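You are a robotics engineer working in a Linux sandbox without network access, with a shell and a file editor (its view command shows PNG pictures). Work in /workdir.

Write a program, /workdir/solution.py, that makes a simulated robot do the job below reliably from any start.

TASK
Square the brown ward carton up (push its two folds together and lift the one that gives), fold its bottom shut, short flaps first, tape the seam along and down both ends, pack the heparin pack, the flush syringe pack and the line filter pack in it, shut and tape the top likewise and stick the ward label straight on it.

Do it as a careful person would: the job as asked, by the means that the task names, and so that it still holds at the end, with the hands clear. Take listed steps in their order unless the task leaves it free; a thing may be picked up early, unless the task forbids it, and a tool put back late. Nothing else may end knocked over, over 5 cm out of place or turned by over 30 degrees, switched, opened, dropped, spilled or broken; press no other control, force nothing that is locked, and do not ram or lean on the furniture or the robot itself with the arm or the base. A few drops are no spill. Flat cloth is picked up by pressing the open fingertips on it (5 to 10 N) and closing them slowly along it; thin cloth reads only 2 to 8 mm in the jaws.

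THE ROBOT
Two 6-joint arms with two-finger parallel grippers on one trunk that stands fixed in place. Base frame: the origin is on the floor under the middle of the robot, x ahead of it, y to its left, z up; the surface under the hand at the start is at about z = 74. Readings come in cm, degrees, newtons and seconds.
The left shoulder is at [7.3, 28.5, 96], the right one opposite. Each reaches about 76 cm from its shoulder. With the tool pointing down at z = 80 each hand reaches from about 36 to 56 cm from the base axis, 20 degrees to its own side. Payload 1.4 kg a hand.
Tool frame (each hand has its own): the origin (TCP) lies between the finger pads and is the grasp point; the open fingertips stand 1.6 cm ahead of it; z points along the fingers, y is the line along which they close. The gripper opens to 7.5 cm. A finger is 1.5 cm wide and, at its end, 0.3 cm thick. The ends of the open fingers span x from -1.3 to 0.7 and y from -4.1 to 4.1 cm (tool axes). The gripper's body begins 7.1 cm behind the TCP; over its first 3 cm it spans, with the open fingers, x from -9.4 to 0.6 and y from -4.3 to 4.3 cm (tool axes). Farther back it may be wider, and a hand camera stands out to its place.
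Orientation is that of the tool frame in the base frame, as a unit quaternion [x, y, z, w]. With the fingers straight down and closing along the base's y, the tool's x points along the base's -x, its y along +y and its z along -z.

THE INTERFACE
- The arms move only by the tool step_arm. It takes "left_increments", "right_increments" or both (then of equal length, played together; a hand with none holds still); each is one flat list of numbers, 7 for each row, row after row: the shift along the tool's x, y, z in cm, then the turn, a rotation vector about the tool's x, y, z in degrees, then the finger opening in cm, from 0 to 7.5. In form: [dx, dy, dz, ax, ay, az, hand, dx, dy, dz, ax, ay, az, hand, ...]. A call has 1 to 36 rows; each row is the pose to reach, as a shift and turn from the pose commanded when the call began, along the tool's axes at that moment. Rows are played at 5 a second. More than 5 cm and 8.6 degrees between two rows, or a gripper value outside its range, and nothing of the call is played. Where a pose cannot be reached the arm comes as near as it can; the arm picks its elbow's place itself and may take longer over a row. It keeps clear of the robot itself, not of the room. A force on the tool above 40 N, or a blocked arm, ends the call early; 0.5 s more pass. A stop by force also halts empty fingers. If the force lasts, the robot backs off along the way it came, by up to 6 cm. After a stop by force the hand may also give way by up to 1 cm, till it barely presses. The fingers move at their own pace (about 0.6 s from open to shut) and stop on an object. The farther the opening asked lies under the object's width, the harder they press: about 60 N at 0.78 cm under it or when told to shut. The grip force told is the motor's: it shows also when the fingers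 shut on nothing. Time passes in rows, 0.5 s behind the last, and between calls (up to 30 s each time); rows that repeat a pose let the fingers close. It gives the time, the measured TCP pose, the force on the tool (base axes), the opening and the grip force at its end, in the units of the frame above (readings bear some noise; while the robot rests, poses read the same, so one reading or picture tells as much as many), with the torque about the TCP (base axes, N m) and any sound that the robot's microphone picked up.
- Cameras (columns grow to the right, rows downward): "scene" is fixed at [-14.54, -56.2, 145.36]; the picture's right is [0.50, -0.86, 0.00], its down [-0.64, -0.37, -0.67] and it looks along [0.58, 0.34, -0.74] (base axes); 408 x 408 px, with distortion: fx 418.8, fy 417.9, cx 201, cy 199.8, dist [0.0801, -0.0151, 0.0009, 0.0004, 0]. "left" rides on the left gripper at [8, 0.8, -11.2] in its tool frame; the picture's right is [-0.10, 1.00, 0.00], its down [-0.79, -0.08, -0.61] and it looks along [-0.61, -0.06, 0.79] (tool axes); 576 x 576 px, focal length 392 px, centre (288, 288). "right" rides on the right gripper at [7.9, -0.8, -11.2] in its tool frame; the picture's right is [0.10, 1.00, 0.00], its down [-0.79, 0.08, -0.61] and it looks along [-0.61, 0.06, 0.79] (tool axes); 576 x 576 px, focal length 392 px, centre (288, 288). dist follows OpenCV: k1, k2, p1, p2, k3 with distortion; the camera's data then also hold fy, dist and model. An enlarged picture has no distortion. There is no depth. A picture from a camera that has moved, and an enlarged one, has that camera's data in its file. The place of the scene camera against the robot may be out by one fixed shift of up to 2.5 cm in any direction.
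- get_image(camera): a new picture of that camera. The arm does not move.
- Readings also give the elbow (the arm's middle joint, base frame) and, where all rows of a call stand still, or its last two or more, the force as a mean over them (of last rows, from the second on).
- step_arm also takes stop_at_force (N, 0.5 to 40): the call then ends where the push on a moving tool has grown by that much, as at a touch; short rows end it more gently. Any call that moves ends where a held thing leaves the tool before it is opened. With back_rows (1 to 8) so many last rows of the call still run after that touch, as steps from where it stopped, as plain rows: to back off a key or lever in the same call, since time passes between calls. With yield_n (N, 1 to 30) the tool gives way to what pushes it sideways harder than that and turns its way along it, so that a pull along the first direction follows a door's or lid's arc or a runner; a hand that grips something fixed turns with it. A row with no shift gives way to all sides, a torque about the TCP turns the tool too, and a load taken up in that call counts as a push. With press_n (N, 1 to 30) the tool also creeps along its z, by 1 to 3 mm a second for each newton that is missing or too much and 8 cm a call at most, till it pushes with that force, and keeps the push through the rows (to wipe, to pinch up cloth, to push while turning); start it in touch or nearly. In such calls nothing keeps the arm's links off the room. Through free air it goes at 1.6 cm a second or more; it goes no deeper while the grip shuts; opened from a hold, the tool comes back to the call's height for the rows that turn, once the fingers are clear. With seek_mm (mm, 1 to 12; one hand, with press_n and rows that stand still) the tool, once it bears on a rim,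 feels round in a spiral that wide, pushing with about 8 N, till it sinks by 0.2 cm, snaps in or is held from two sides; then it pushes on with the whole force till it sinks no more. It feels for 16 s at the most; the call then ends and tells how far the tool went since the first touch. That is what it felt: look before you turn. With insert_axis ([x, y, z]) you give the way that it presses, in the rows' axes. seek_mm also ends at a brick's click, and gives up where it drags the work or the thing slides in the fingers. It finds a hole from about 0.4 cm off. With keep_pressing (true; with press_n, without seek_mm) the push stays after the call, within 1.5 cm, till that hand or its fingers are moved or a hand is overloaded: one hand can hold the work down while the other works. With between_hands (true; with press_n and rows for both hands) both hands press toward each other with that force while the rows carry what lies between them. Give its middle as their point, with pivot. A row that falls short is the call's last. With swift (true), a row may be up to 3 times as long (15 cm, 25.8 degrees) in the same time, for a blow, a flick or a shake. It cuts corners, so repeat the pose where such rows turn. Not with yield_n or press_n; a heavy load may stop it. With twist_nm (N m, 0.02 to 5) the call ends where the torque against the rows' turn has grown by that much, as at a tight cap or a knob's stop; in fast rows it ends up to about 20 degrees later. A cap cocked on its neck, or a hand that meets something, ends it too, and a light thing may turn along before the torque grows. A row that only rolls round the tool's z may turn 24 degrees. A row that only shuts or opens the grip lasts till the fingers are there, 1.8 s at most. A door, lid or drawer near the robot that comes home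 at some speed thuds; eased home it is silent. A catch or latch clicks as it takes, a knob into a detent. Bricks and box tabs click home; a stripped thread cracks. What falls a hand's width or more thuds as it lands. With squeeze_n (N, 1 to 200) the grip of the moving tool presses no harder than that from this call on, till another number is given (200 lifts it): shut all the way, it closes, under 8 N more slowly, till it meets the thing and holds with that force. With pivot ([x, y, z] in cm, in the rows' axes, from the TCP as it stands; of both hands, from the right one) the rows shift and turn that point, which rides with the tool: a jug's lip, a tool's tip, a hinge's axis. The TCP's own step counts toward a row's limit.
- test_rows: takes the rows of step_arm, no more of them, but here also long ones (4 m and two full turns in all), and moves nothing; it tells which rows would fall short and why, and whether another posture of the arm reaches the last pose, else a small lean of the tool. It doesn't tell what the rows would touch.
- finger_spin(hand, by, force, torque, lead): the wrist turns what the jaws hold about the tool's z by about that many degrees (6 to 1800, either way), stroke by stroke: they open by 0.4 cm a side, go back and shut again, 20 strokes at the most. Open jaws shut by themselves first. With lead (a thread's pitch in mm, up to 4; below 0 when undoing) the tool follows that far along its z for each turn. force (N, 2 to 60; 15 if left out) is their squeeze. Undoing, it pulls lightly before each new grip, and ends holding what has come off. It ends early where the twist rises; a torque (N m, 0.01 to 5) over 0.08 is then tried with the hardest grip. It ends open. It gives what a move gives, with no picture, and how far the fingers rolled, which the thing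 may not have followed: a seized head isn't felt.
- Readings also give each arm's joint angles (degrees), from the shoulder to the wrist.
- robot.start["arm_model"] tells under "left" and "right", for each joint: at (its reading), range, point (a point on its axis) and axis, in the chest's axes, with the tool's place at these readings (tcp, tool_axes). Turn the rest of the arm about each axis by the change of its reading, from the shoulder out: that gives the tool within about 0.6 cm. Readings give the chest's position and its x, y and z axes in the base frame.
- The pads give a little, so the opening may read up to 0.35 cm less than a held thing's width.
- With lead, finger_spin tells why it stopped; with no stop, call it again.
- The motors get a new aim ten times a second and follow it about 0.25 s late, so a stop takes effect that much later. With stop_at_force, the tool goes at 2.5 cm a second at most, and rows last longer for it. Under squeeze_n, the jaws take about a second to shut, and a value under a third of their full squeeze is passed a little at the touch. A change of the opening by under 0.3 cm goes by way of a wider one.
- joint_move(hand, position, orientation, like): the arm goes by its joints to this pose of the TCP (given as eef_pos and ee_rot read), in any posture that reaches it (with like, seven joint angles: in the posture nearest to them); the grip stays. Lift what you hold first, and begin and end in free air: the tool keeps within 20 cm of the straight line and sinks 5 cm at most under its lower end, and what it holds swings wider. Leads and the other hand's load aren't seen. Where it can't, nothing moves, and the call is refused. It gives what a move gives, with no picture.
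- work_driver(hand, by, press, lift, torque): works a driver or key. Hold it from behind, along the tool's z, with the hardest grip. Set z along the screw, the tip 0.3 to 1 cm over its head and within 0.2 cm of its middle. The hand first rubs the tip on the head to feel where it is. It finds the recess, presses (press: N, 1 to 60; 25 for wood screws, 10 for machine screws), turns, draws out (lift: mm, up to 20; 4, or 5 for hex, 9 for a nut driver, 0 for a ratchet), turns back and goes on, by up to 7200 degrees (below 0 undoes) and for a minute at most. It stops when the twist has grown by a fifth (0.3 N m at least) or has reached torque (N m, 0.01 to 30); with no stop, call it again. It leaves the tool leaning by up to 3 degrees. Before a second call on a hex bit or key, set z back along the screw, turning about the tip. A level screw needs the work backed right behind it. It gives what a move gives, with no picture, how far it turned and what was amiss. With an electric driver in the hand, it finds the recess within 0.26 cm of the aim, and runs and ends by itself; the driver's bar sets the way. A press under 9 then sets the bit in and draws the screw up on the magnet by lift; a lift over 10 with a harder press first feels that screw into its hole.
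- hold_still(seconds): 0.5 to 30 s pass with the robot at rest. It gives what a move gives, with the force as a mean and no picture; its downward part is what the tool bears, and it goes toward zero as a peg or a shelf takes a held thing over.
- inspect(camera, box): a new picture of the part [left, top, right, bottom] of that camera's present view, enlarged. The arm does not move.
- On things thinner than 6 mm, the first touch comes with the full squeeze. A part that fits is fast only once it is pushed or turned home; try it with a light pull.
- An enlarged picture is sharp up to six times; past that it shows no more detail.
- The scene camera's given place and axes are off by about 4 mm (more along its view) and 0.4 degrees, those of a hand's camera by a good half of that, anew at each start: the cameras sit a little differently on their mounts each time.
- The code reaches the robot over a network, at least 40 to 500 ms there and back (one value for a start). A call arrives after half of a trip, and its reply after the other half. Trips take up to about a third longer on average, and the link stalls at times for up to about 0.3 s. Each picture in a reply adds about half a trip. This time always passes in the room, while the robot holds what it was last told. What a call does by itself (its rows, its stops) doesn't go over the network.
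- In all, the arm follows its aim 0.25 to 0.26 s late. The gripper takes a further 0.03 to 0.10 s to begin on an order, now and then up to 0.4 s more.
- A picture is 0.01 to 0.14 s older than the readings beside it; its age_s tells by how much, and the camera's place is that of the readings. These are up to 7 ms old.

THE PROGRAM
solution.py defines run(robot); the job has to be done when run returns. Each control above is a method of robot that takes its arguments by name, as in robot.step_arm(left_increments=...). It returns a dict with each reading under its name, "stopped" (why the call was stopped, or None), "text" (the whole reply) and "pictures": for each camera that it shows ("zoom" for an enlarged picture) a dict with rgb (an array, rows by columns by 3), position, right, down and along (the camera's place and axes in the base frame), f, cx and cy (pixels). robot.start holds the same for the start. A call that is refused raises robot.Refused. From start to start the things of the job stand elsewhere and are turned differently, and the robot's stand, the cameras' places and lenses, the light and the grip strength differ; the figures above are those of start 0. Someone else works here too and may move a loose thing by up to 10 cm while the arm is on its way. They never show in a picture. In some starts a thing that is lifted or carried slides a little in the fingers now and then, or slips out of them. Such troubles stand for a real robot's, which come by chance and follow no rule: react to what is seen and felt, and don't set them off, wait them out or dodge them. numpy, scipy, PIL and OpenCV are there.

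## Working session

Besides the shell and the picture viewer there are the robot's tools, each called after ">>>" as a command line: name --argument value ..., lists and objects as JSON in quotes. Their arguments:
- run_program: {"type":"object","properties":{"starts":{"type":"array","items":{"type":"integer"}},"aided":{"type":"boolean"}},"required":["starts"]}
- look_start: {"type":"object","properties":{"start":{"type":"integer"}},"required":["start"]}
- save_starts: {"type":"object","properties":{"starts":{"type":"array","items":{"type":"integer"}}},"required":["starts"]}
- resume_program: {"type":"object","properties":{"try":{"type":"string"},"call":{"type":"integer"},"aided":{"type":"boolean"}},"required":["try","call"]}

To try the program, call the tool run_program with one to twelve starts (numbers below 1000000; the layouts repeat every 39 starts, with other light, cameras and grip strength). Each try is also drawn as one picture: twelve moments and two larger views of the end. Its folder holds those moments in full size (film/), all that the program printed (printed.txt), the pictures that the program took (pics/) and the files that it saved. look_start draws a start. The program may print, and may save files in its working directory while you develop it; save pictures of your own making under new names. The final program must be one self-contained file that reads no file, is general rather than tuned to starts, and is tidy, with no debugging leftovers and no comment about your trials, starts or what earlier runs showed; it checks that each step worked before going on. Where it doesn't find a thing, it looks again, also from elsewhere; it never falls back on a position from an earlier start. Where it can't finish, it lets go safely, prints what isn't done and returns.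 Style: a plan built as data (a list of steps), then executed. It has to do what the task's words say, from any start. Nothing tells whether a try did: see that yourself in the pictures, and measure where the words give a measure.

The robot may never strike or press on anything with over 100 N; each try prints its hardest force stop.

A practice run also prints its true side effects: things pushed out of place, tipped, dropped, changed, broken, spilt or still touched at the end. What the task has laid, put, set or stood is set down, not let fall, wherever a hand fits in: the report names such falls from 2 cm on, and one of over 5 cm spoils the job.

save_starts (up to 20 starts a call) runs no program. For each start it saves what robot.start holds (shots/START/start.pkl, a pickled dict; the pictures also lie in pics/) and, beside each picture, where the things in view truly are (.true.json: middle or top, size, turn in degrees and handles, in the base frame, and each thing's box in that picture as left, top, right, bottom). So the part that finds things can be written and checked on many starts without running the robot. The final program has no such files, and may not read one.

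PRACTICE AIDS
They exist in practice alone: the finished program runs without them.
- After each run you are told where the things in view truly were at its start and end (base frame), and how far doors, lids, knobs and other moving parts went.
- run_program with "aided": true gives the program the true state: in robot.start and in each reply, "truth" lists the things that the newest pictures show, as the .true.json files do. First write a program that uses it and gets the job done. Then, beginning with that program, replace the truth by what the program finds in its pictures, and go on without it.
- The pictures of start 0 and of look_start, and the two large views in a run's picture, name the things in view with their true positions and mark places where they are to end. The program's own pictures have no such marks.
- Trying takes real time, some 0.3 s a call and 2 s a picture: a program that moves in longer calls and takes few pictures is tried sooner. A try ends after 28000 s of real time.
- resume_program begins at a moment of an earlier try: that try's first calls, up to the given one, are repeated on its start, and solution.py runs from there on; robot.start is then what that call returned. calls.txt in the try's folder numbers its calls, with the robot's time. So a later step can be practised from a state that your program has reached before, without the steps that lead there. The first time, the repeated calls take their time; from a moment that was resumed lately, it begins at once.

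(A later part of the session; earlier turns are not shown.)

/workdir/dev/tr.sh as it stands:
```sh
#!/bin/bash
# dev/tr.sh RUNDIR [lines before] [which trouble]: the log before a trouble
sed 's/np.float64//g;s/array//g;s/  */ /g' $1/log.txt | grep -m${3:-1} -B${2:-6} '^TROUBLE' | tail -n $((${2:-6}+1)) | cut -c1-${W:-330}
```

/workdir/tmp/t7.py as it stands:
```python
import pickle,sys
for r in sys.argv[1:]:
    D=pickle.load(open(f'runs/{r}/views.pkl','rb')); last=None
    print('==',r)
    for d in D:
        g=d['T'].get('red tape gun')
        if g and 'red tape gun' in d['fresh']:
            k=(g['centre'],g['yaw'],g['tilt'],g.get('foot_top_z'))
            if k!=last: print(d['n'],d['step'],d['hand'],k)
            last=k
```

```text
truly, at the start (base frame, cm): brown ward carton middle [38.7, -19.7, 74.2], turned -132.0 degrees; heparin pack middle [54.4, 8.2, 76.1], turned -111.0 degrees; brown ward carton inside top [35.2, -16.6, 81.8], turned -132.0 degrees; flush syringe pack middle [56.8, -5.3, 75.8], turned 44.0 degrees; line filter pack middle [63.5, -13.2, 76.0], turned -103.0 degrees; ward label middle [77.2, -9.0, 81.5], turned -123.0 degrees; brown ward carton back wall middle [28.7, -30.8, 75.1], turned to 178.0 degrees (shut 90.0, open 0.0); brown ward carton back bottom flap middle [21.9, -24.7, 75.1], turned to 0.0 degrees (shut 90.0, open 0.0); brown ward carton back top flap middle [35.4, -37.0, 75.1], turned to 0.0 degrees (shut 90.0, open 0.0); brown ward carton front bottom flap middle [31.9, -13.6, 74.2], turned to 0.0 degrees (shut 90.0, open 0.0); brown ward carton left wall middle [41.1, -17.1, 74.8], turned to 2.0 degrees (shut 90.0, open 0.0); brown ward carton left bottom flap middle [34.6, -11.3, 74.8], turned to 0.0 degrees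 (shut 90.0, open 0.0); brown ward carton front top flap middle [45.5, -25.9, 74.2], turned to 0.0 degrees (shut 90.0, open 0.0); brown ward carton left top flap middle [47.6, -23.0, 74.8], turned to 0.0 degrees (shut 90.0, open 0.0); red tape gun middle [12.5, -49.8, 76.9], turned -50.0 degrees
truly, at the end (base frame, cm): brown ward carton middle [47.1, -18.4, 79.5], turned -56.0 degrees; ward label middle [37.3, -22.4, 85.0], turned -145.0 degrees; red tape gun middle [11.7, -51.9, 76.9], turned -42.0 degrees; yellow band vial middle [-1.8, -59.0, 77.5], turned -105.0 degrees; blue band vial middle [3.7, -64.6, 77.5], turned -165.0 degrees; brown ward carton back wall middle [34.3, -27.1, 79.5], turned to 90.6 degrees (shut 90.0, open 0.0); red band vial middle [-7.3, -53.5, 77.5], turned -145.0 degrees; green band vial middle [9.3, -70.1, 77.5], turned -125.0 degrees; brown ward carton back top flap middle [37.5, -25.0, 84.8], turned to 90.3 degrees (shut 90.0, open 0.0); brown ward carton right top flap middle [44.8, -28.9, 84.4], turned to 90.0 degrees (shut 90.0, open 0.0); brown ward carton left top flap middle [36.6, -16.6, 84.4], turned to 90.0 degrees (shut 90.0, open 0.0); brown ward carton right wall middle [46.9, -32.1, 79.5], turned to 89.4 degrees (shut 90.0, open 0.0); brown ward carton front top flap middle [43.9, -20.6, 84.8], turned to 90.1 degrees (shut 90.0, open 0.0); brown ward carton left wall middle [34.5, -13.5, 79.5], turned to 89.4 degrees (shut 90.0, open 0.0)
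truly, parts that move: brown ward carton back wall turns from 90 (shut) to 0 (open) degrees: 178 at the start, 45 to 178 on the way, 90.6 at the end; brown ward carton back bottom flap turns from 90 (shut) to 0 (open) degrees: 0 at the start, -0.8 to 90.4 on the way, 90 at the end; brown ward carton back top flap turns from 90 (shut) to 0 (open) degrees: 0 at the start, -0.7 to 90.4 on the way, 90.3 at the end; brown ward carton front bottom flap turns from 90 (shut) to 0 (open) degrees: 0 at the start, -0.2 to 90.4 on the way, 89.9 at the end; brown ward carton left wall turns from 90 (shut) to 0 (open) degrees: 2 at the start, 2 to 135 on the way, 89.4 at the end; brown ward carton left bottom flap turns from 90 (shut) to 0 (open) degrees: 0 at the start, -45.6 to 146.4 on the way, 89.7 at the end; brown ward carton front top flap turns from 90 (shut) to 0 (open) degrees: 0 at the start, -2 to 90.4 on the way, 90.1 at the end; brown ward carton left top flap turns from 90 (shut) to 0 (open) degrees: 0 at the start, -0.1 to 135.5 on the way, 90 at the end
95 Trouble while trying to lay the tape gun ready: stopped in row 5 (right hand): the force on the tool passed its limit at 40 N (the readings are from a
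542 Trouble while trying to pack the line filter pack: the right hand felt nothing where it should have touched
903 Trouble while trying to put the tape gun back: right hand out of reach, approached as far as the arm can: row 16 (row 16: the arm would meet the robot
941 The carton is packed, taped and labelled.

start 52: the program ran to its end; ended at 346 s after 182 calls; force stops 0; side effects: none; picture: runs/096_start52/film.png
truly, at the start (base frame, cm): brown ward carton middle [32.4, -4.9, 74.2], turned -125.0 degrees; heparin pack middle [49.1, 13.8, 76.1], turned -67.0 degrees; brown ward carton inside top [28.5, -2.3, 81.8], turned -125.0 degrees; flush syringe pack middle [58.2, 2.9, 75.8], turned 62.0 degrees; line filter pack middle [53.8, -12.9, 76.0], turned 91.0 degrees; ward label middle [72.4, -0.4, 81.5], turned -145.0 degrees; brown ward carton left bottom flap middle [27.1, 2.9, 74.8], turned to 0.0 degrees (shut 90.0, open 0.0); brown ward carton back top flap middle [31.4, -22.4, 75.1], turned to 0.0 degrees (shut 90.0, open 0.0); carton leaflet middle [55.1, -43.4, 87.3], turned -134.0 degrees; brown ward carton left wall middle [34.3, -2.0, 74.8], turned to 2.0 degrees (shut 90.0, open 0.0); brown ward carton front bottom flap middle [24.8, 0.3, 74.2], turned to 0.0 degrees (shut 90.0, open 0.0); brown ward carton back wall middle [23.9, -17.3, 75.1], turned to 178.0 degrees (shut 90.0, open 0.0); brown ward carton front top flap middle [39.9, -10.1, 74.2], turned to 0.0 degrees (shut 90.0, open 0.0); brown ward carton left top flap middle [41.6, -7.0, 74.8], turned to 0.0 degrees (shut 90.0, open 0.0); red tape gun middle [18.3, -40.9, 76.9], turned -43.0 degrees; brown ward carton back bottom flap middle [16.3, -12.1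, 75.1], turned to 0.0 degrees (shut 90.0, open 0.0)
truly, at the end (base frame, cm): brown ward carton middle [29.9, -21.2, 86.9], turned -63.0 degrees; heparin pack middle [49.1, 13.8, 76.1], turned -67.0 degrees; brown ward carton inside top [36.8, -17.7, 91.6], turned -63.0 degrees; line filter pack middle [65.2, -14.4, 76.0], turned 90.0 degrees; ward label middle [72.4, -0.4, 81.5], turned -145.0 degrees; red tape gun middle [18.3, -40.9, 76.9], turned -43.0 degrees; blue band vial middle [3.7, -57.5, 77.5], turned -165.0 degrees; green band vial middle [9.3, -63.0, 77.5], turned -125.0 degrees; yellow band vial middle [-1.8, -52.0, 77.5], turned -105.0 degrees; brown ward carton front bottom flap middle [29.9, -21.2, 96.0], turned to 0.0 degrees (shut 90.0, open 0.0); brown ward carton right bottom flap middle [41.8, -27.9, 95.6], turned to -0.0 degrees (shut 90.0, open 0.0); brown ward carton left bottom flap middle [31.2, -6.5, 95.3], turned to -23.7 degrees (shut 90.0, open 0.0); brown ward carton right wall middle [41.9, -27.9, 86.9], turned to 88.8 degrees (shut 90.0, open 0.0); brown ward carton front top flap middle [30.0, -21.1, 77.8], turned to 1.2 degrees (shut 90.0, open 0.0); brown ward carton left wall middle [31.8, -7.8, 86.9], turned to 88.8 degrees (shut 90.0, open 0.0); brown ward carton right top flap middle [41.8, -27.8, 78.2], turned to 0.8 degrees (shut 90.0, open 0.0)
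truly, parts that move: brown ward carton left bottom flap turns from 90 (shut) to 0 (open) degrees: 0 at the start, -45.5 to 0.4 on the way, -23.7 at the end; brown ward carton back top flap turns from 90 (shut) to 0 (open) degrees: 0 at the start, -0.4 to 0.5 on the way, -0.3 at the end; brown ward carton left wall turns from 90 (shut) to 0 (open) degrees: 2 at the start, 2 to 135 on the way, 88.8 at the end; brown ward carton front bottom flap turns from 90 (shut) to 0 (open) degrees: 0 at the start, 0 to 0 on the way, 0 at the end; brown ward carton back wall turns from 90 (shut) to 0 (open) degrees: 178 at the start, 45 to 178 on the way, 91.2 at the end; brown ward carton front top flap turns from 90 (shut) to 0 (open) degrees: 0 at the start, 0 to 3.3 on the way, 1.2 at the end; brown ward carton left top flap turns from 90 (shut) to 0 (open) degrees: 0 at the start, -0.3 to 0.4 on the way, 0.3 at the end; brown ward carton back bottom flap turns from 90 (shut) to 0 (open) degrees: 0 at the start, 0 to 0 on the way, 0 at the end
156 Trouble while trying to lay the tape gun ready: there is no way to slide the tape gun
162 Trouble while trying to lay the tape gun ready: there is no way to slide the tape gun
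168 Trouble while trying to lay the tape gun ready: there is no way to slide the tape gun
174 Trouble while trying to lay the tape gun ready: there is no way to slide the tape gun
180 Trouble while trying to lay the tape gun ready: there is no way to slide the tape gun
182 Not done: lay the tape gun ready; fold the bottom's short flaps; fold the bottom's long flaps; tape the bottom; turn the carton over; find a place for

start 55: the program ran to its end; ended at 1641 s after 825 calls; force stops 0; side effects: none; picture: runs/096_start55/film.png
truly, at the start (base frame, cm): brown ward carton middle [45.7, -26.5, 74.2], turned -140.0 degrees; heparin pack middle [55.1, -3.2, 76.1], turned 3.0 degrees; brown ward carton inside top [42.7, -22.9, 81.8], turned -140.0 degrees; flush syringe pack middle [66.3, -6.4, 75.8], turned -138.0 degrees; line filter pack middle [63.8, -21.6, 76.0], turned 146.0 degrees; ward label middle [78.4, -8.9, 81.5], turned -148.0 degrees; brown ward carton back bottom flap middle [28.3, -29.0, 75.1], turned to 0.0 degrees (shut 90.0, open 0.0); brown ward carton right bottom flap middle [25.9, -31.6, 74.4], turned to -0.0 degrees (shut 90.0, open 0.0); brown ward carton back wall middle [34.2, -36.1, 75.1], turned to 178.0 degrees (shut 90.0, open 0.0); brown ward carton front bottom flap middle [39.9, -19.5, 74.2], turned to 0.0 degrees (shut 90.0, open 0.0); brown ward carton right wall middle [31.4, -38.3, 74.4], turned to 2.0 degrees (shut 90.0, open 0.0); brown ward carton left bottom flap middle [42.9, -17.6, 74.8], turned to 0.0 degrees (shut 90.0, open 0.0); brown ward carton left wall middle [48.4, -24.3, 74.8], turned to 2.0 degrees (shut 90.0, open 0.0); brown ward carton back top flap middle [40.0, -43.1, 75.1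], turned to 0.0 degrees (shut 90.0, open 0.0); brown ward carton right top flap middle [37.0, -45.1, 74.4], turned to -0.0 degrees (shut 90.0, open 0.0); brown ward carton front top flap middle [51.5, -33.6, 74.2], turned to 0.0 degrees (shut 90.0, open 0.0)
truly, at the end (base frame, cm): brown ward carton middle [46.1, -19.3, 79.5], turned -58.0 degrees; ward label middle [42.1, -21.8, 85.0], turned -150.0 degrees; red band vial middle [-0.2, -60.6, 77.5], turned -145.0 degrees; yellow band vial middle [5.3, -66.1, 77.5], turned -105.0 degrees; red tape gun middle [28.6, -61.7, 76.9], turned -39.0 degrees; brown ward carton back wall middle [33.2, -27.6, 79.5], turned to 90.2 degrees (shut 90.0, open 0.0); blue band vial middle [10.8, -71.6, 77.5], turned -165.0 degrees; brown ward carton back top flap middle [36.4, -25.5, 84.8], turned to 90.2 degrees (shut 90.0, open 0.0); brown ward carton right top flap middle [43.6, -29.7, 84.4], turned to 90.0 degrees (shut 90.0, open 0.0); green band vial middle [16.3, -77.1, 77.5], turned -125.0 degrees; green vial adapter middle [-7.3, -68.4, 75.7], turned 45.0 degrees; brown ward carton right wall middle [45.6, -32.9, 79.5], turned to 89.8 degrees (shut 90.0, open 0.0); brown ward carton left top flap middle [35.7, -17.2, 84.4], turned to 90.0 degrees (shut 90.0, open 0.0); brown ward carton front top flap middle [42.9, -21.4, 84.8], turned to 90.3 degrees (shut 90.0, open 0.0); brown ward carton left wall middle [33.6, -14.0, 79.5], turned to 89.8 degrees (shut 90.0, open 0.0); blue vial adapter middle [-12.2, -73.3, 75.7], turned 45.0 degrees
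truly, parts that move: brown ward carton back bottom flap turns from 90 (shut) to 0 (open) degrees: 0 at the start, 0 to 90.3 on the way, 90 at the end; brown ward carton right bottom flap turns from 90 (shut) to 0 (open) degrees: -0 at the start, -0.7 to 152.2 on the way, 89.7 at the end; brown ward carton back wall turns from 90 (shut) to 0 (open) degrees: 178 at the start, 45 to 178 on the way, 90.2 at the end; brown ward carton front bottom flap turns from 90 (shut) to 0 (open) degrees: 0 at the start, 0 to 90.4 on the way, 90 at the end; brown ward carton right wall turns from 90 (shut) to 0 (open) degrees: 2 at the start, 2 to 135 on the way, 89.8 at the end; brown ward carton left bottom flap turns from 90 (shut) to 0 (open) degrees: 0 at the start, -46 to 150.3 on the way, 89.7 at the end; brown ward carton left wall turns from 90 (shut) to 0 (open) degrees: 2 at the start, 2 to 135 on the way, 89.8 at the end; brown ward carton back top flap turns from 90 (shut) to 0 (open) degrees: 0 at the start, -0.4 to 90.4 on the way, 90.2 at the end
507 Trouble while trying to pack the line filter pack: the line filter pack does not slide where it should
825 The carton is packed, taped and labelled.

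start 56: the program ran to its end; ended at 2093 s after 891 calls; force stops 0; side effects: none; picture: runs/096_start56/film.png
truly, at the start (base frame, cm): brown ward carton middle [34.1, -1.3, 74.2], turned -68.0 degrees; heparin pack middle [37.8, 22.0, 76.1], turned 161.0 degrees; brown ward carton inside top [29.7, -3.1, 81.8], turned -68.0 degrees; flush syringe pack middle [27.5, 35.1, 75.8], turned -78.0 degrees; line filter pack middle [54.4, 13.0, 76.0], turned 29.0 degrees; ward label middle [54.5, 33.3, 81.5], turned -71.0 degrees; brown ward carton left bottom flap middle [24.6, -1.3, 74.8], turned to 0.0 degrees (shut 90.0, open 0.0); brown ward carton front bottom flap middle [25.6, -4.7, 74.2], turned to 0.0 degrees (shut 90.0, open 0.0); brown ward carton left wall middle [32.8, 1.9, 74.8], turned to 2.0 degrees (shut 90.0, open 0.0); brown ward carton back bottom flap middle [31.1, -18.6, 75.1], turned to 0.0 degrees (shut 90.0, open 0.0); brown ward carton left top flap middle [40.9, 5.2, 74.8], turned to 0.0 degrees (shut 90.0, open 0.0); brown ward carton back wall middle [39.6, -15.3, 75.1], turned to 178.0 degrees (shut 90.0, open 0.0); brown ward carton front top flap middle [42.5, 2.1, 74.2], turned to 0.0 degrees (shut 90.0, open 0.0); brown ward carton back top flap middle [48.1, -11.9, 75.1], turned to 0.0 degrees (shut 90.0, open 0.0); label feeder middle [57.0, 34.1, 77.7], turned -71.0 degrees; red tape gun middle [40.3, -38.9, 76.9], turned -11.0 degrees
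truly, at the end (base frame, cm): brown ward carton middle [46.2, -12.1, 79.5], turned -57.0 degrees; ward label middle [42.1, -14.9, 85.0], turned -148.0 degrees; red band vial middle [27.7, -58.0, 77.5], turned -100.0 degrees; green vial adapter middle [28.2, -68.5, 75.7], turned 90.0 degrees; red tape gun middle [40.5, -39.3, 76.9], turned -11.0 degrees; brown ward carton back wall middle [33.4, -20.5, 79.5], turned to 90.3 degrees (shut 90.0, open 0.0); blue vial adapter middle [28.2, -75.5, 75.7], turned 90.0 degrees; label feeder middle [57.0, 34.1, 77.7], turned -71.0 degrees; brown ward carton back top flap middle [36.6, -18.4, 84.8], turned to 90.3 degrees (shut 90.0, open 0.0); brown ward carton left top flap middle [35.8, -10.1, 84.4], turned to 90.0 degrees (shut 90.0, open 0.0); brown ward carton right top flap middle [43.8, -22.5, 84.4], turned to 90.0 degrees (shut 90.0, open 0.0); brown ward carton right wall middle [45.8, -25.7, 79.5], turned to 89.7 degrees (shut 90.0, open 0.0); green band vial middle [51.1, -58.0, 77.5], turned -80.0 degrees
truly, parts that move: brown ward carton left bottom flap turns from 90 (shut) to 0 (open) degrees: 0 at the start, -45.6 to 151.3 on the way, 89.7 at the end; brown ward carton front bottom flap turns from 90 (shut) to 0 (open) degrees: 0 at the start, 0 to 90.4 on the way, 90 at the end; brown ward carton left wall turns from 90 (shut) to 0 (open) degrees: 2 at the start, 2 to 135 on the way, 89.7 at the end; brown ward carton back bottom flap turns from 90 (shut) to 0 (open) degrees: 0 at the start, -0.2 to 90.3 on the way, 90 at the end; brown ward carton left top flap turns from 90 (shut) to 0 (open) degrees: 0 at the start, -0.6 to 135.6 on the way, 90 at the end; brown ward carton back wall turns from 90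 (shut) to 0 (open) degrees: 178 at the start, 45 to 178 on the way, 90.3 at the end; brown ward carton front top flap turns from 90 (shut) to 0 (open) degrees: 0 at the start, -1.9 to 90.5 on the way, 90.3 at the end; brown ward carton back top flap turns from 90 (shut) to 0 (open) degrees: 0 at the start, -2.3 to 90.5 on the way, 90.3 at the end
289 Trouble while trying to tape the bottom: stopped in row 11 (left hand): the arm was blocked (forearm on something outside); the commanded pose is now 
295 Trouble while freeing the hands: right hand out of reach, approached as far as the arm can: row 4 (row 4: joint 4 at its end (1 is at the shoulder); s
296 Trouble while freeing the hands: the right hand does not reach that far
891 The carton is packed, taped and labelled.

start 57: the program ran to its end; ended at 1809 s after 799 calls; force stops 0; side effects: none; picture: runs/096_start57/film.png
truly, at the start (base frame, cm): heparin pack middle [64.8, -7.3, 76.1], turned -40.0 degrees; brown ward carton inside top [32.9, -24.4, 81.8], turned -135.0 degrees; flush syringe pack middle [49.9, -2.9, 75.8], turned -133.0 degrees; line filter pack middle [57.3, -18.1, 76.0], turned 83.0 degrees; ward label middle [70.1, -17.8, 81.5], turned -135.0 degrees; brown ward carton front bottom flap middle [29.7, -21.3, 74.2], turned to 0.0 degrees (shut 90.0, open 0.0); brown ward carton left bottom flap middle [32.5, -19.1, 74.8], turned to 0.0 degrees (shut 90.0, open 0.0); brown ward carton left wall middle [38.7, -25.2, 74.8], turned to 2.0 degrees (shut 90.0, open 0.0); brown ward carton back bottom flap middle [19.1, -31.9, 75.1], turned to 0.0 degrees (shut 90.0, open 0.0); brown ward carton back wall middle [25.6, -38.3, 75.1], turned to 178.0 degrees (shut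 90.0, open 0.0); brown ward carton front top flap middle [42.7, -34.2, 74.2], turned to 0.0 degrees (shut 90.0, open 0.0); brown ward carton left top flap middle [44.9, -31.4, 74.8], turned to 0.0 degrees (shut 90.0, open 0.0); brown ward carton back top flap middle [32.1, -44.8, 75.1], turned to 0.0 degrees (shut 90.0, open 0.0); red tape gun middle [9.5, -59.2, 76.9], turned -35.0 degrees
truly, at the end (base frame, cm): brown ward carton middle [47.8, -19.5, 79.5], turned -56.0 degrees; ward label middle [43.7, -22.4, 85.0], turned -146.0 degrees; red tape gun middle [9.2, -59.5, 76.9], turned -34.0 degrees; brown ward carton back wall middle [35.1, -28.1, 79.5], turned to 90.2 degrees (shut 90.0, open 0.0); brown ward carton back top flap middle [38.3, -26.0, 84.8], turned to 90.2 degrees (shut 90.0, open 0.0); brown ward carton right top flap middle [45.6, -29.9, 84.4], turned to 90.0 degrees (shut 90.0, open 0.0); yellow band vial middle [-5.3, -69.6, 77.5], turned -105.0 degrees; red band vial middle [-10.8, -64.1, 77.5], turned -145.0 degrees; blue band vial middle [0.2, -75.2, 77.5], turned -165.0 degrees; brown ward carton left top flap middle [37.4, -17.7, 84.4], turned to 90.0 degrees (shut 90.0, open 0.0); brown ward carton right wall middle [47.7, -33.1, 79.5], turned to 89.8 degrees (shut 90.0, open 0.0); brown ward carton front top flap middle [44.7, -21.6, 84.8], turned to 90.3 degrees (shut 90.0, open 0.0); green band vial middle [5.7, -80.7, 77.5], turned -125.0 degrees; brown ward carton left wall middle [35.2, -14.5, 79.5], turned to 89.8 degrees (shut 90.0, open 0.0)
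truly, parts that move: brown ward carton front bottom flap turns from 90 (shut) to 0 (open) degrees: 0 at the start, 0 to 90.4 on the way, 90 at the end; brown ward carton left bottom flap turns from 90 (shut) to 0 (open) degrees: 0 at the start, -45.6 to 152.3 on the way, 89.7 at the end; brown ward carton left wall turns from 90 (shut) to 0 (open) degrees: 2 at the start, 2 to 135 on the way, 89.8 at the end; brown ward carton back bottom flap turns from 90 (shut) to 0 (open) degrees: 0 at the start, 0 to 90.4 on the way, 90 at the end; brown ward carton back wall turns from 90 (shut) to 0 (open) degrees: 178 at the start, 45 to 178 on the way, 90.2 at the end; brown ward carton front top flap turns from 90 (shut) to 0 (open) degrees: 0 at the start, -1.8 to 90.4 on the way, 90.3 at the end; brown ward carton left top flap turns from 90 (shut) to 0 (open) degrees: 0 at the start, -0.9 to 135.5 on the way, 90 at the end; brown ward carton back top flap turns from 90 (shut) to 0 (open) degrees: 0 at the start, -0.8 to 90.4 on the way, 90.2 at the end
415 Trouble while trying to pack the flush syringe pack: the left hand felt nothing where it should have touched
799 The carton is packed, taped and labelled.

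start 58: the program ran to its end; ended at 1772 s after 734 calls; force stops 0; side effects: none; picture: runs/096_start58/film.png
truly, at the start (base frame, cm): brown ward carton middle [39.7, -24.2, 74.2], turned -135.0 degrees; heparin pack middle [55.3, -10.5, 76.1], turned -167.0 degrees; brown ward carton inside top [36.4, -20.9, 81.8], turned -135.0 degrees; flush syringe pack middle [61.9, -1.4, 75.8], turned -34.0 degrees; line filter pack middle [65.9, -22.2, 76.0], turned 118.0 degrees; ward label middle [73.7, -14.3, 81.5], turned -135.0 degrees; brown ward carton back bottom flap middle [22.7, -28.3, 75.1], turned to 0.0 degrees (shut 90.0, open 0.0); brown ward carton front bottom flap middle [33.3, -17.7, 74.2], turned to 0.0 degrees (shut 90.0, open 0.0); brown ward carton left bottom flap middle [36.0, -15.5, 74.8], turned to 0.0 degrees (shut 90.0, open 0.0); brown ward carton back wall middle [29.1, -34.8, 75.1], turned to 178.0 degrees (shut 90.0, open 0.0); brown ward carton left wall middle [42.2, -21.7, 74.8], turned to 2.0 degrees (shut 90.0, open 0.0); brown ward carton back top flap middle [35.6, -41.2, 75.1], turned to 0.0 degrees (shut 90.0, open 0.0); brown ward carton front top flap middle [46.2, -30.7, 74.2], turned to 0.0 degrees (shut 90.0, open 0.0); brown ward carton left top flap middle [48.4, -27.9, 74.8], turned to 0.0 degrees (shut 90.0, open 0.0); red tape gun middle [13.1, -55.7, 76.9], turned -35.0 degrees
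truly, at the end (base frame, cm): brown ward carton middle [48.6, -18.7, 79.5], turned -57.0 degrees; ward label middle [39.1, -22.5, 85.0], turned -146.0 degrees; red tape gun middle [13.2, -55.3, 76.9], turned -34.0 degrees; brown ward carton back wall middle [35.7, -27.0, 79.5], turned to 90.2 degrees (shut 90.0, open 0.0); brown ward carton back top flap middle [38.9, -24.9, 84.8], turned to 90.3 degrees (shut 90.0, open 0.0); yellow band vial middle [-1.8, -66.1, 77.5], turned -105.0 degrees; red band vial middle [-7.3, -60.6, 77.5], turned -145.0 degrees; blue band vial middle [3.7, -71.6, 77.5], turned -165.0 degrees; brown ward carton right top flap middle [46.1, -29.0, 84.4], turned to 90.0 degrees (shut 90.0, open 0.0); green band vial middle [9.2, -77.1, 77.5], turned -125.0 degrees; brown ward carton left top flap middle [38.1, -16.6, 84.4], turned to 90.0 degrees (shut 90.0, open 0.0); brown ward carton front top flap middle [45.4, -20.7, 84.8], turned to 90.2 degrees (shut 90.0, open 0.0); brown ward carton left wall middle [36.1, -13.4, 79.5], turned to 89.8 degrees (shut 90.0, open 0.0); green vial adapter middle [-14.4, -68.4, 75.7], turned 45.0 degrees
truly, parts that move: brown ward carton back bottom flap turns from 90 (shut) to 0 (open) degrees: 0 at the start, -0.8 to 90.4 on the way, 89.9 at the end; brown ward carton front bottom flap turns from 90 (shut) to 0 (open) degrees: 0 at the start, -0.1 to 90.4 on the way, 89.9 at the end; brown ward carton left bottom flap turns from 90 (shut) to 0 (open) degrees: 0 at the start, -46.3 to 147.7 on the way, 89.7 at the end; brown ward carton back wall turns from 90 (shut) to 0 (open) degrees: 178 at the start, 45 to 178 on the way, 90.2 at the end; brown ward carton left wall turns from 90 (shut) to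 0 (open) degrees: 2 at the start, 2 to 135 on the way, 89.8 at the end; brown ward carton back top flap turns from 90 (shut) to 0 (open) degrees: 0 at the start, -2.7 to 90.4 on the way, 90.3 at the end; brown ward carton front top flap turns from 90 (shut) to 0 (open) degrees: 0 at the start, -1.3 to 90.4 on the way, 90.2 at the end; brown ward carton left top flap turns from 90 (shut) to 0 (open) degrees: 0 at the start, -0.8 to 135.5 on the way, 90 at the end
734 The carton is packed, taped and labelled.

start 60: the program ran to its end; ended at 1804 s after 944 calls; force stops 4, the hardest at 46 N; side effects: none; picture: runs/096_start60/film.png
truly, at the start (base frame, cm): brown ward carton middle [34.0, -36.5, 74.2], turned -107.0 degrees; heparin pack middle [58.1, -29.7, 76.1], turned 151.0 degrees; brown ward carton inside top [29.5, -35.2, 81.8], turned -107.0 degrees; flush syringe pack middle [50.6, -1.2, 75.8], turned -149.0 degrees; line filter pack middle [41.9, -10.6, 76.0], turned -25.0 degrees; ward label middle [70.5, -21.8, 81.5], turned -125.0 degrees; brown ward carton left bottom flap middle [26.6, -30.6, 74.8], turned to 0.0 degrees (shut 90.0, open 0.0); brown ward carton front bottom flap middle [25.2, -33.9, 74.2], turned to 0.0 degrees (shut 90.0, open 0.0); brown ward carton left wall middle [35.0, -33.1, 74.8], turned to 2.0 degrees (shut 90.0, open 0.0); brown ward carton back bottom flap middle [20.9, -48.3, 75.1], turned to 0.0 degrees (shut 90.0, open 0.0); brown ward carton back wall middle [29.7, -50.9, 75.1], turned to 178.0 degrees (shut 90.0, open 0.0); brown ward carton right bottom flap middle [20.3, -51.7, 74.4], turned to -0.0 degrees (shut 90.0, open 0.0); brown ward carton left top flap middle [43.4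, -35.6, 74.8], turned to 0.0 degrees (shut 90.0, open 0.0); brown ward carton front top flap middle [42.7, -39.1, 74.2], turned to 0.0 degrees (shut 90.0, open 0.0); brown ward carton right wall middle [28.7, -54.3, 74.4], turned to 2.0 degrees (shut 90.0, open 0.0); brown ward carton back top flap middle [38.5, -53.5, 75.1], turned to 0.0 degrees (shut 90.0, open 0.0)
truly, at the end (base frame, cm): brown ward carton middle [53.3, -21.6, 79.5], turned -29.0 degrees; heparin pack middle [46.3, -22.1, 76.8], turned -28.0 degrees; flush syringe pack middle [51.0, -32.5, 76.5], turned 154.0 degrees; line filter pack middle [55.9, -27.1, 76.7], turned -29.0 degrees; ward label middle [70.5, -21.8, 81.5], turned -125.0 degrees; red tape gun middle [9.7, -63.8, 76.9], turned -26.0 degrees; brown ward carton back top flap middle [46.5, -35.0, 88.6], turned to 5.0 degrees (shut 90.0, open 0.0); brown ward carton left top flap middle [40.1, -23.1, 88.2], turned to 1.4 degrees (shut 90.0, open 0.0); brown ward carton back wall middle [46.4, -35.3, 79.5], turned to 92.1 degrees (shut 90.0, open 0.0); brown ward carton left wall middle [40.0, -23.1, 79.5], turned to 87.9 degrees (shut 90.0, open 0.0); green band vial middle [2.2, -84.2, 77.5], turned -125.0 degrees
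truly, parts that move: brown ward carton left bottom flap turns from 90 (shut) to 0 (open) degrees: 0 at the start, -46 to 147.5 on the way, 89.7 at the end; brown ward carton front bottom flap turns from 90 (shut) to 0 (open) degrees: 0 at the start, 0 to 90.4 on the way, 90 at the end; brown ward carton left wall turns from 90 (shut) to 0 (open) degrees: 2 at the start, 2 to 135 on the way, 87.9 at the end; brown ward carton back bottom flap turns from 90 (shut) to 0 (open) degrees: 0 at the start, 0 to 90.4 on the way, 90 at the end; brown ward carton back wall turns from 90 (shut) to 0 (open) degrees: 178 at the start, 45 to 178 on the way, 92.1 at the end; brown ward carton right bottom flap turns from 90 (shut) to 0 (open) degrees: -0 at the start, -0.2 to 146.7 on the way, 89.7 at the end; brown ward carton left top flap turns from 90 (shut) to 0 (open) degrees: 0 at the start, -3.4 to 2.5 on the way, 1.4 at the end; brown ward carton front top flap turns from 90 (shut) to 0 (open) degrees: 0 at the start, -11.8 to 2.9 on the way, -3.7 at the end
331 Trouble while trying to tape the bottom: stopped in row 7 (right hand): the force on the tool passed its limit at 45 N (the readings are from after th
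337 Trouble while freeing the hands: stopped in row 1 (right hand): the force on the tool passed its limit at 46 N (the readings are from after the stop);
807 Trouble while trying to fold the top's short flaps: the far flap does not fold
924 Trouble while trying to fold the top's short flaps: the far flap does not fold
931 Trouble while trying to fold the top's short flaps: no room for the right hand (reach)
937 Trouble while trying to fold the top's short flaps: no room for the right hand (reach)
943 Trouble while trying to fold the top's short flaps: no room for the right hand (reach)
944 Not done: fold the top's short flaps; fold the top's long flaps; tape the top; stick the label on; put the tape gun back; clear the hands

start 62: the program ran to its end; ended at 1948 s after 854 calls; force stops 0; side effects: none; picture: runs/096_start62/film.png
truly, at the start (base frame, cm): brown ward carton middle [37.4, -15.3, 74.2], turned -108.0 degrees; heparin pack middle [45.6, 5.2, 76.1], turned 20.0 degrees; brown ward carton inside top [32.9, -13.9, 81.8], turned -108.0 degrees; flush syringe pack middle [57.5, -2.6, 75.8], turned -153.0 degrees; line filter pack middle [55.9, -24.8, 76.0], turned -49.0 degrees; ward label middle [71.2, -13.6, 81.5], turned -145.0 degrees; brown ward carton back wall middle [32.8, -29.6, 75.1], turned to 178.0 degrees (shut 90.0, open 0.0); brown ward carton back bottom flap middle [24.1, -26.8, 75.1], turned to 0.0 degrees (shut 90.0, open 0.0); brown ward carton back top flap middle [41.5, -32.4, 75.1], turned to 0.0 degrees (shut 90.0, open 0.0); brown ward carton front bottom flap middle [28.7, -12.5, 74.2], turned to 0.0 degrees (shut 90.0, open 0.0); brown ward carton left wall middle [38.5, -12.0, 74.8], turned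 to 2.0 degrees (shut 90.0, open 0.0); brown ward carton left bottom flap middle [30.2, -9.3, 74.8], turned to 0.0 degrees (shut 90.0, open 0.0); brown ward carton front top flap middle [46.1, -18.1, 74.2], turned to 0.0 degrees (shut 90.0, open 0.0); brown ward carton left top flap middle [46.8, -14.6, 74.8], turned to 0.0 degrees (shut 90.0, open 0.0); carton leaflet middle [44.9, -60.3, 87.3], turned -143.0 degrees; red tape gun middle [7.0, -53.1, 76.9], turned -29.0 degrees
truly, at the end (base frame, cm): brown ward carton middle [48.0, -18.3, 79.5], turned -55.0 degrees; ward label middle [39.0, -24.2, 85.0], turned -142.0 degrees; red tape gun middle [7.2, -52.6, 76.9], turned -30.0 degrees; brown ward carton back wall middle [35.4, -27.2, 79.5], turned to 90.3 degrees (shut 90.0, open 0.0); brown ward carton back top flap middle [38.5, -25.0, 84.8], turned to 90.3 degrees (shut 90.0, open 0.0); carton leaflet middle [44.9, -60.3, 87.3], turned -143.0 degrees; blue band vial middle [-3.3, -71.6, 77.5], turned -165.0 degrees; yellow band vial middle [-8.8, -66.1, 77.5], turned -105.0 degrees; green band vial middle [2.2, -77.1, 77.5], turned -125.0 degrees; brown ward carton left top flap middle [37.5, -16.7, 84.4], turned to 90.0 degrees (shut 90.0, open 0.0); brown ward carton left wall middle [35.3, -13.6, 79.5], turned to 89.7 degrees (shut 90.0, open 0.0); brown ward carton front top flap middle [44.9, -20.5, 84.8], turned to 90.1 degrees (shut 90.0, open 0.0)
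truly, parts that move: brown ward carton back wall turns from 90 (shut) to 0 (open) degrees: 178 at the start, 45 to 178 on the way, 90.3 at the end; brown ward carton back bottom flap turns from 90 (shut) to 0 (open) degrees: 0 at the start, -1.5 to 90.3 on the way, 90 at the end; brown ward carton back top flap turns from 90 (shut) to 0 (open) degrees: 0 at the start, -2.4 to 90.4 on the way, 90.3 at the end; brown ward carton front bottom flap turns from 90 (shut) to 0 (open) degrees: 0 at the start, -0.1 to 90.4 on the way, 90 at the end; brown ward carton left wall turns from 90 (shut) to 0 (open) degrees: 2 at the start, 2 to 135 on the way, 89.7 at the end; brown ward carton left bottom flap turns from 90 (shut) to 0 (open) degrees: 0 at the start, -44.9 to 148.6 on the way, 89.8 at the end; brown ward carton front top flap turns from 90 (shut) to 0 (open) degrees: 0 at the start, -0.3 to 90.4 on the way, 90.1 at the end; brown ward carton left top flap turns from 90 (shut) to 0 (open) degrees: 0 at the start, 0 to 135.5 on the way, 90 at the end
854 The carton is packed, taped and labelled.

start 74: the program ran to its end; ended at 2140 s after 955 calls; force stops 2, the hardest at 44 N; side effects: none; picture: runs/096_start74/film.png
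truly, at the start (base frame, cm): brown ward carton middle [31.3, -21.6, 74.2], turned -128.0 degrees; heparin pack middle [38.3, 1.8, 76.1], turned 74.0 degrees; brown ward carton inside top [27.5, -18.7, 81.8], turned -128.0 degrees; flush syringe pack middle [52.3, -9.4, 75.8], turned 56.0 degrees; line filter pack middle [48.8, 9.5, 76.0], turned -11.0 degrees; ward label middle [64.9, -12.6, 81.5], turned -114.0 degrees; brown ward carton left bottom flap middle [26.5, -13.5, 74.8], turned to 0.0 degrees (shut 90.0, open 0.0); brown ward carton left wall middle [33.4, -18.9, 74.8], turned to 2.0 degrees (shut 90.0, open 0.0); brown ward carton left top flap middle [40.3, -24.2, 74.8], turned to 0.0 degrees (shut 90.0, open 0.0); brown ward carton front top flap middle [38.5, -27.2, 74.2], turned to 0.0 degrees (shut 90.0, open 0.0); brown ward carton back wall middle [22.0, -33.5, 75.1], turned to 178.0 degrees (shut 90.0, open 0.0); brown ward carton front bottom flap middle [24.1, -16.0, 74.2], turned to 0.0 degrees (shut 90.0, open 0.0); brown ward carton back top flap middle [29.2, -39.1, 75.1], turned to 0.0 degrees (shut 90.0, open 0.0); brown ward carton back bottom flap middle [14.8, -27.8, 75.1], turned to 0.0 degrees (shut 90.0, open 0.0); carton leaflet middle [54.2, -51.6, 87.3], turned -136.0 degrees
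truly, at the end (base frame, cm): brown ward carton middle [47.2, -19.0, 79.5], turned -53.0 degrees; ward label middle [43.2, -21.9, 85.0], turned -146.0 degrees; red tape gun middle [2.1, -54.1, 76.9], turned -27.0 degrees; brown ward carton back wall middle [35.0, -28.3, 79.5], turned to 90.6 degrees (shut 90.0, open 0.0); brown ward carton back top flap middle [38.1, -26.0, 84.8], turned to 90.2 degrees (shut 90.0, open 0.0); brown ward carton right top flap middle [45.5, -29.5, 84.4], turned to 90.0 degrees (shut 90.0, open 0.0); brown ward carton left top flap middle [36.7, -17.7, 84.4], turned to 90.0 degrees (shut 90.0, open 0.0); brown ward carton right wall middle [47.8, -32.6, 79.5], turned to 89.4 degrees (shut 90.0, open 0.0); brown ward carton front top flap middle [44.2, -21.2, 84.8], turned to 90.3 degrees (shut 90.0, open 0.0); carton leaflet middle [54.2, -51.6, 87.3], turned -136.0 degrees; brown ward carton left wall middle [34.4, -14.6, 79.5], turned to 89.4 degrees (shut 90.0, open 0.0)
truly, parts that move: brown ward carton left bottom flap turns from 90 (shut) to 0 (open) degrees: 0 at the start, -46.1 to 147 on the way, 89.7 at the end; brown ward carton left wall turns from 90 (shut) to 0 (open) degrees: 2 at the start, 2 to 135 on the way, 89.4 at the end; brown ward carton left top flap turns from 90 (shut) to 0 (open) degrees: 0 at the start, 0 to 135.3 on the way, 90 at the end; brown ward carton front top flap turns from 90 (shut) to 0 (open) degrees: 0 at the start, -2.2 to 90.4 on the way, 90.3 at the end; brown ward carton back wall turns from 90 (shut) to 0 (open) degrees: 178 at the start, 45 to 178 on the way, 90.6 at the end; brown ward carton front bottom flap turns from 90 (shut) to 0 (open) degrees: 0 at the start, 0 to 90.4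 on the way, 89.9 at the end; brown ward carton back top flap turns from 90 (shut) to 0 (open) degrees: 0 at the start, -1.7 to 90.4 on the way, 90.2 at the end; brown ward carton back bottom flap turns from 90 (shut) to 0 (open) degrees: 0 at the start, 0 to 90.3 on the way, 90 at the end
736 Trouble while trying to tape the top: stopped in row 17 (left hand): the force on the tool passed its limit at 44 N (the readings are from after the s
783 Trouble while trying to tape the top: the long flaps do not shut
789 Trouble while freeing the hands: stopped in row 1 (right hand): the force on the tool passed its limit at 40 N (the readings are from after the stop);
878 Trouble while trying to stick the label on: stopped in row 13 (left hand): the arm was blocked; the commanded pose is now the measured one
955 The carton is packed, taped and labelled.
```

```bash
cd /workdir; W=260 dev/tr.sh runs/096_start52 60 1 | cut -c1-240; python3 tmp/t7.py 096_start52 2>&1 | tail -12
```

```text
== 0 survey #16 48s cpu 12 fla[0.7 0.2 0.2] tap[0.8 0.1 0.2] war[0.7 0.6 1.5] hep[0.5 0.5 1.2] flu[0.9 0.6 0.3] lin[ 0.7 0.5 -0. ]
 sites [ 38. -16.5 124. ] [ 39.5 -19.5 96. ] 0.8 1.0 3.4
 bench [ 40.78 -16.91] 56 True
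 slide line filter pack right [ 54.47 -12.36] [ 66.47 -13.86] 0 room 3.9
 touch 0.2 -0.03 1 touch 0.5 0.31 1 touch 0.8 0.36 2 bench [ 40.78 -16.91] 56 True
 slide flat carton right [ 28.78 -10.91] [ 40.78 -16.91] 0 room 4.7
 touch 0.2 0.16 1 touch 0.5 0.43 1 touch 0.8 0.8 1 touch 1.1 0.85 9 touch 1.4 0.97 14 bench [ 39.93 -16.67] 56 False
 pin [ 7. -5. 0.9]
 touch 0.2 0.23 1 touch 0.5 0.46 2 touch 0.8 0.66 8 touch 1.1 0.77 20 floor 0.23
#60 edge 1.23 [ 7.14 12.17 1.23] [43.7, -10.8, 74.2] -124.0 0 lw=2
#62 nudged [6.84 9.38 6.6 ] l[45.6, -7.9, 74.8] r[33.3, -26.1, 74.4] b[35.2, -23.2, 75.1] [43.7, -10.8, 74.2] -124.0 0 lw=2 rw=2
#69 pinched 0.01 l[45.6, -7.9, 74.8] r[33.3, -26.1, 74.4] b[35.2, -23.2, 75.1] [43.7, -10.8, 74.2] -124.0 0 lw=2 rw=2
 pin [ 7. -5. 0.9]
 touch 0.2 0.16 0 touch 0.5 0.48 1 touch 0.8 0.72 7 touch 1.1 0.77 14 floor 0.23
#90 edge 1.11 [ 7.08 12.13 1.3 ] [43.7, -10.8, 74.2] -124.0 0 lw=2 rw=2
#92 nudged [6.76 9.33 6.58] l[45.6, -7.9, 74.8] r[33.3, -26.1, 74.4] b[35.2, -23.2, 75.1] [43.7, -10.8, 74.2] -124.0 0 lw=2 rw=2
#99 pinched 0.0 l[45.6, -7.9, 74.8] r[33.2, -26.1, 74.4] b[35.2, -23.2, 75.1] [43.7, -10.8, 74.2] -124.0 0 lw=2 rw=2
 pin [ 7. -5. 0.9]
 touch 0.2 0.26 1 touch 0.5 0.54 1 touch 0.8 0.71 6 touch 1.1 0.79 14 floor 0.21
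#122 edge 0.97 [ 6.99 12.36 1.01] [43.7, -10.8, 74.2] -124.0 0 lbf=-1 lw=2 rw=2
#124 nudged [ 7.14 10.95 5.15] l[45.7, -7.9, 74.9] r[33.3, -26.1, 74.5] b[35.2, -23.2, 75.1] [43.7, -10.8, 74.2] -124.0 1 ftf=1 lbf=-33 lw=2 rtf=1 rw=2
#131 pinched 0.29 l[45.8, -8.0, 74.8] r[33.2, -26.1, 74.4] b[35.2, -23.2, 75.1] [43.8, -10.9, 74.2] -125.0 0 lbf=-46 lw=2 rtf=1 rw=2
#136 aloft [ 54.65 -9.71 102.35] [ 42.76 -23.89 102.35] l[52.7, -10.2, 100.8] r[36.7, -25.3, 98.7] b[39.5, -23.2, 100.2] [49.9, -12.3, 99.3] -136.0 19 lbf=-18 lw=7 rtf=1 rw=7
#140 rolled 90 l[47.2, -14.2, 94.4] r[31.9, -30.5, 94.8] b[40.2, -23.2, 102.2] [38.9, -21.4, 87.0] -133.0 8 lbf=-11 lw=87 rtf=1 rw=87
#142 rolled 147 l[44.5, -17.6, 94.6] r[33.8, -37.0, 96.3] b[43.6, -23.3, 100.2] [34.8, -31.3, 90.7] -119.0 21 lbf=-23 lw=135 rtf=1 rw=135
#144 rolled 75 l[49.3, -12.4, 95.6] r[38.4, -26.8, 82.4] b[43.2, -21.7, 96.3] [44.4, -17.5, 81.6] -127.0 37 lbf=-23 lw=112 rtf=1 rw=112
#148 hanging [30.86 -8.21 86.6 ] [ 40.16 -28.15 86.6 ] l[29.7, -3.0, 92.6] b[41.0, -9.9, 91.8] [27.2, -16.4, 90.5] -66.0 86 lbf=-33 lw=92
#150 down l[31.4, -8.0, 87.2] r[41.3, -28.1, 87.2] b[43.3, -14.8, 87.5] [29.4, -21.4, 86.9] -64.0 87 ftf=3 lbf=-28 lw=89 rw=89
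 carton [ 37.3 -17.6 117.1 -1.3 -23.7 0.1 -0.2 -0.7] 235 0.98 ('miss', ([0.5, 0.3, 0.4]), 'lbf=-24 lw=89 rw=89')
== 1 square_up #156 457s cpu 32 
Trouble while trying to lay the tape gun ready: there is no way to slide the tape gun
TROUBLE 156 Trouble ['stage_gun:1873', 'shift_until:1327']
== 096_start52
2 survey right ([18.3, -40.9, 76.9], -43.0, 0, [74.0, 79.8])
```

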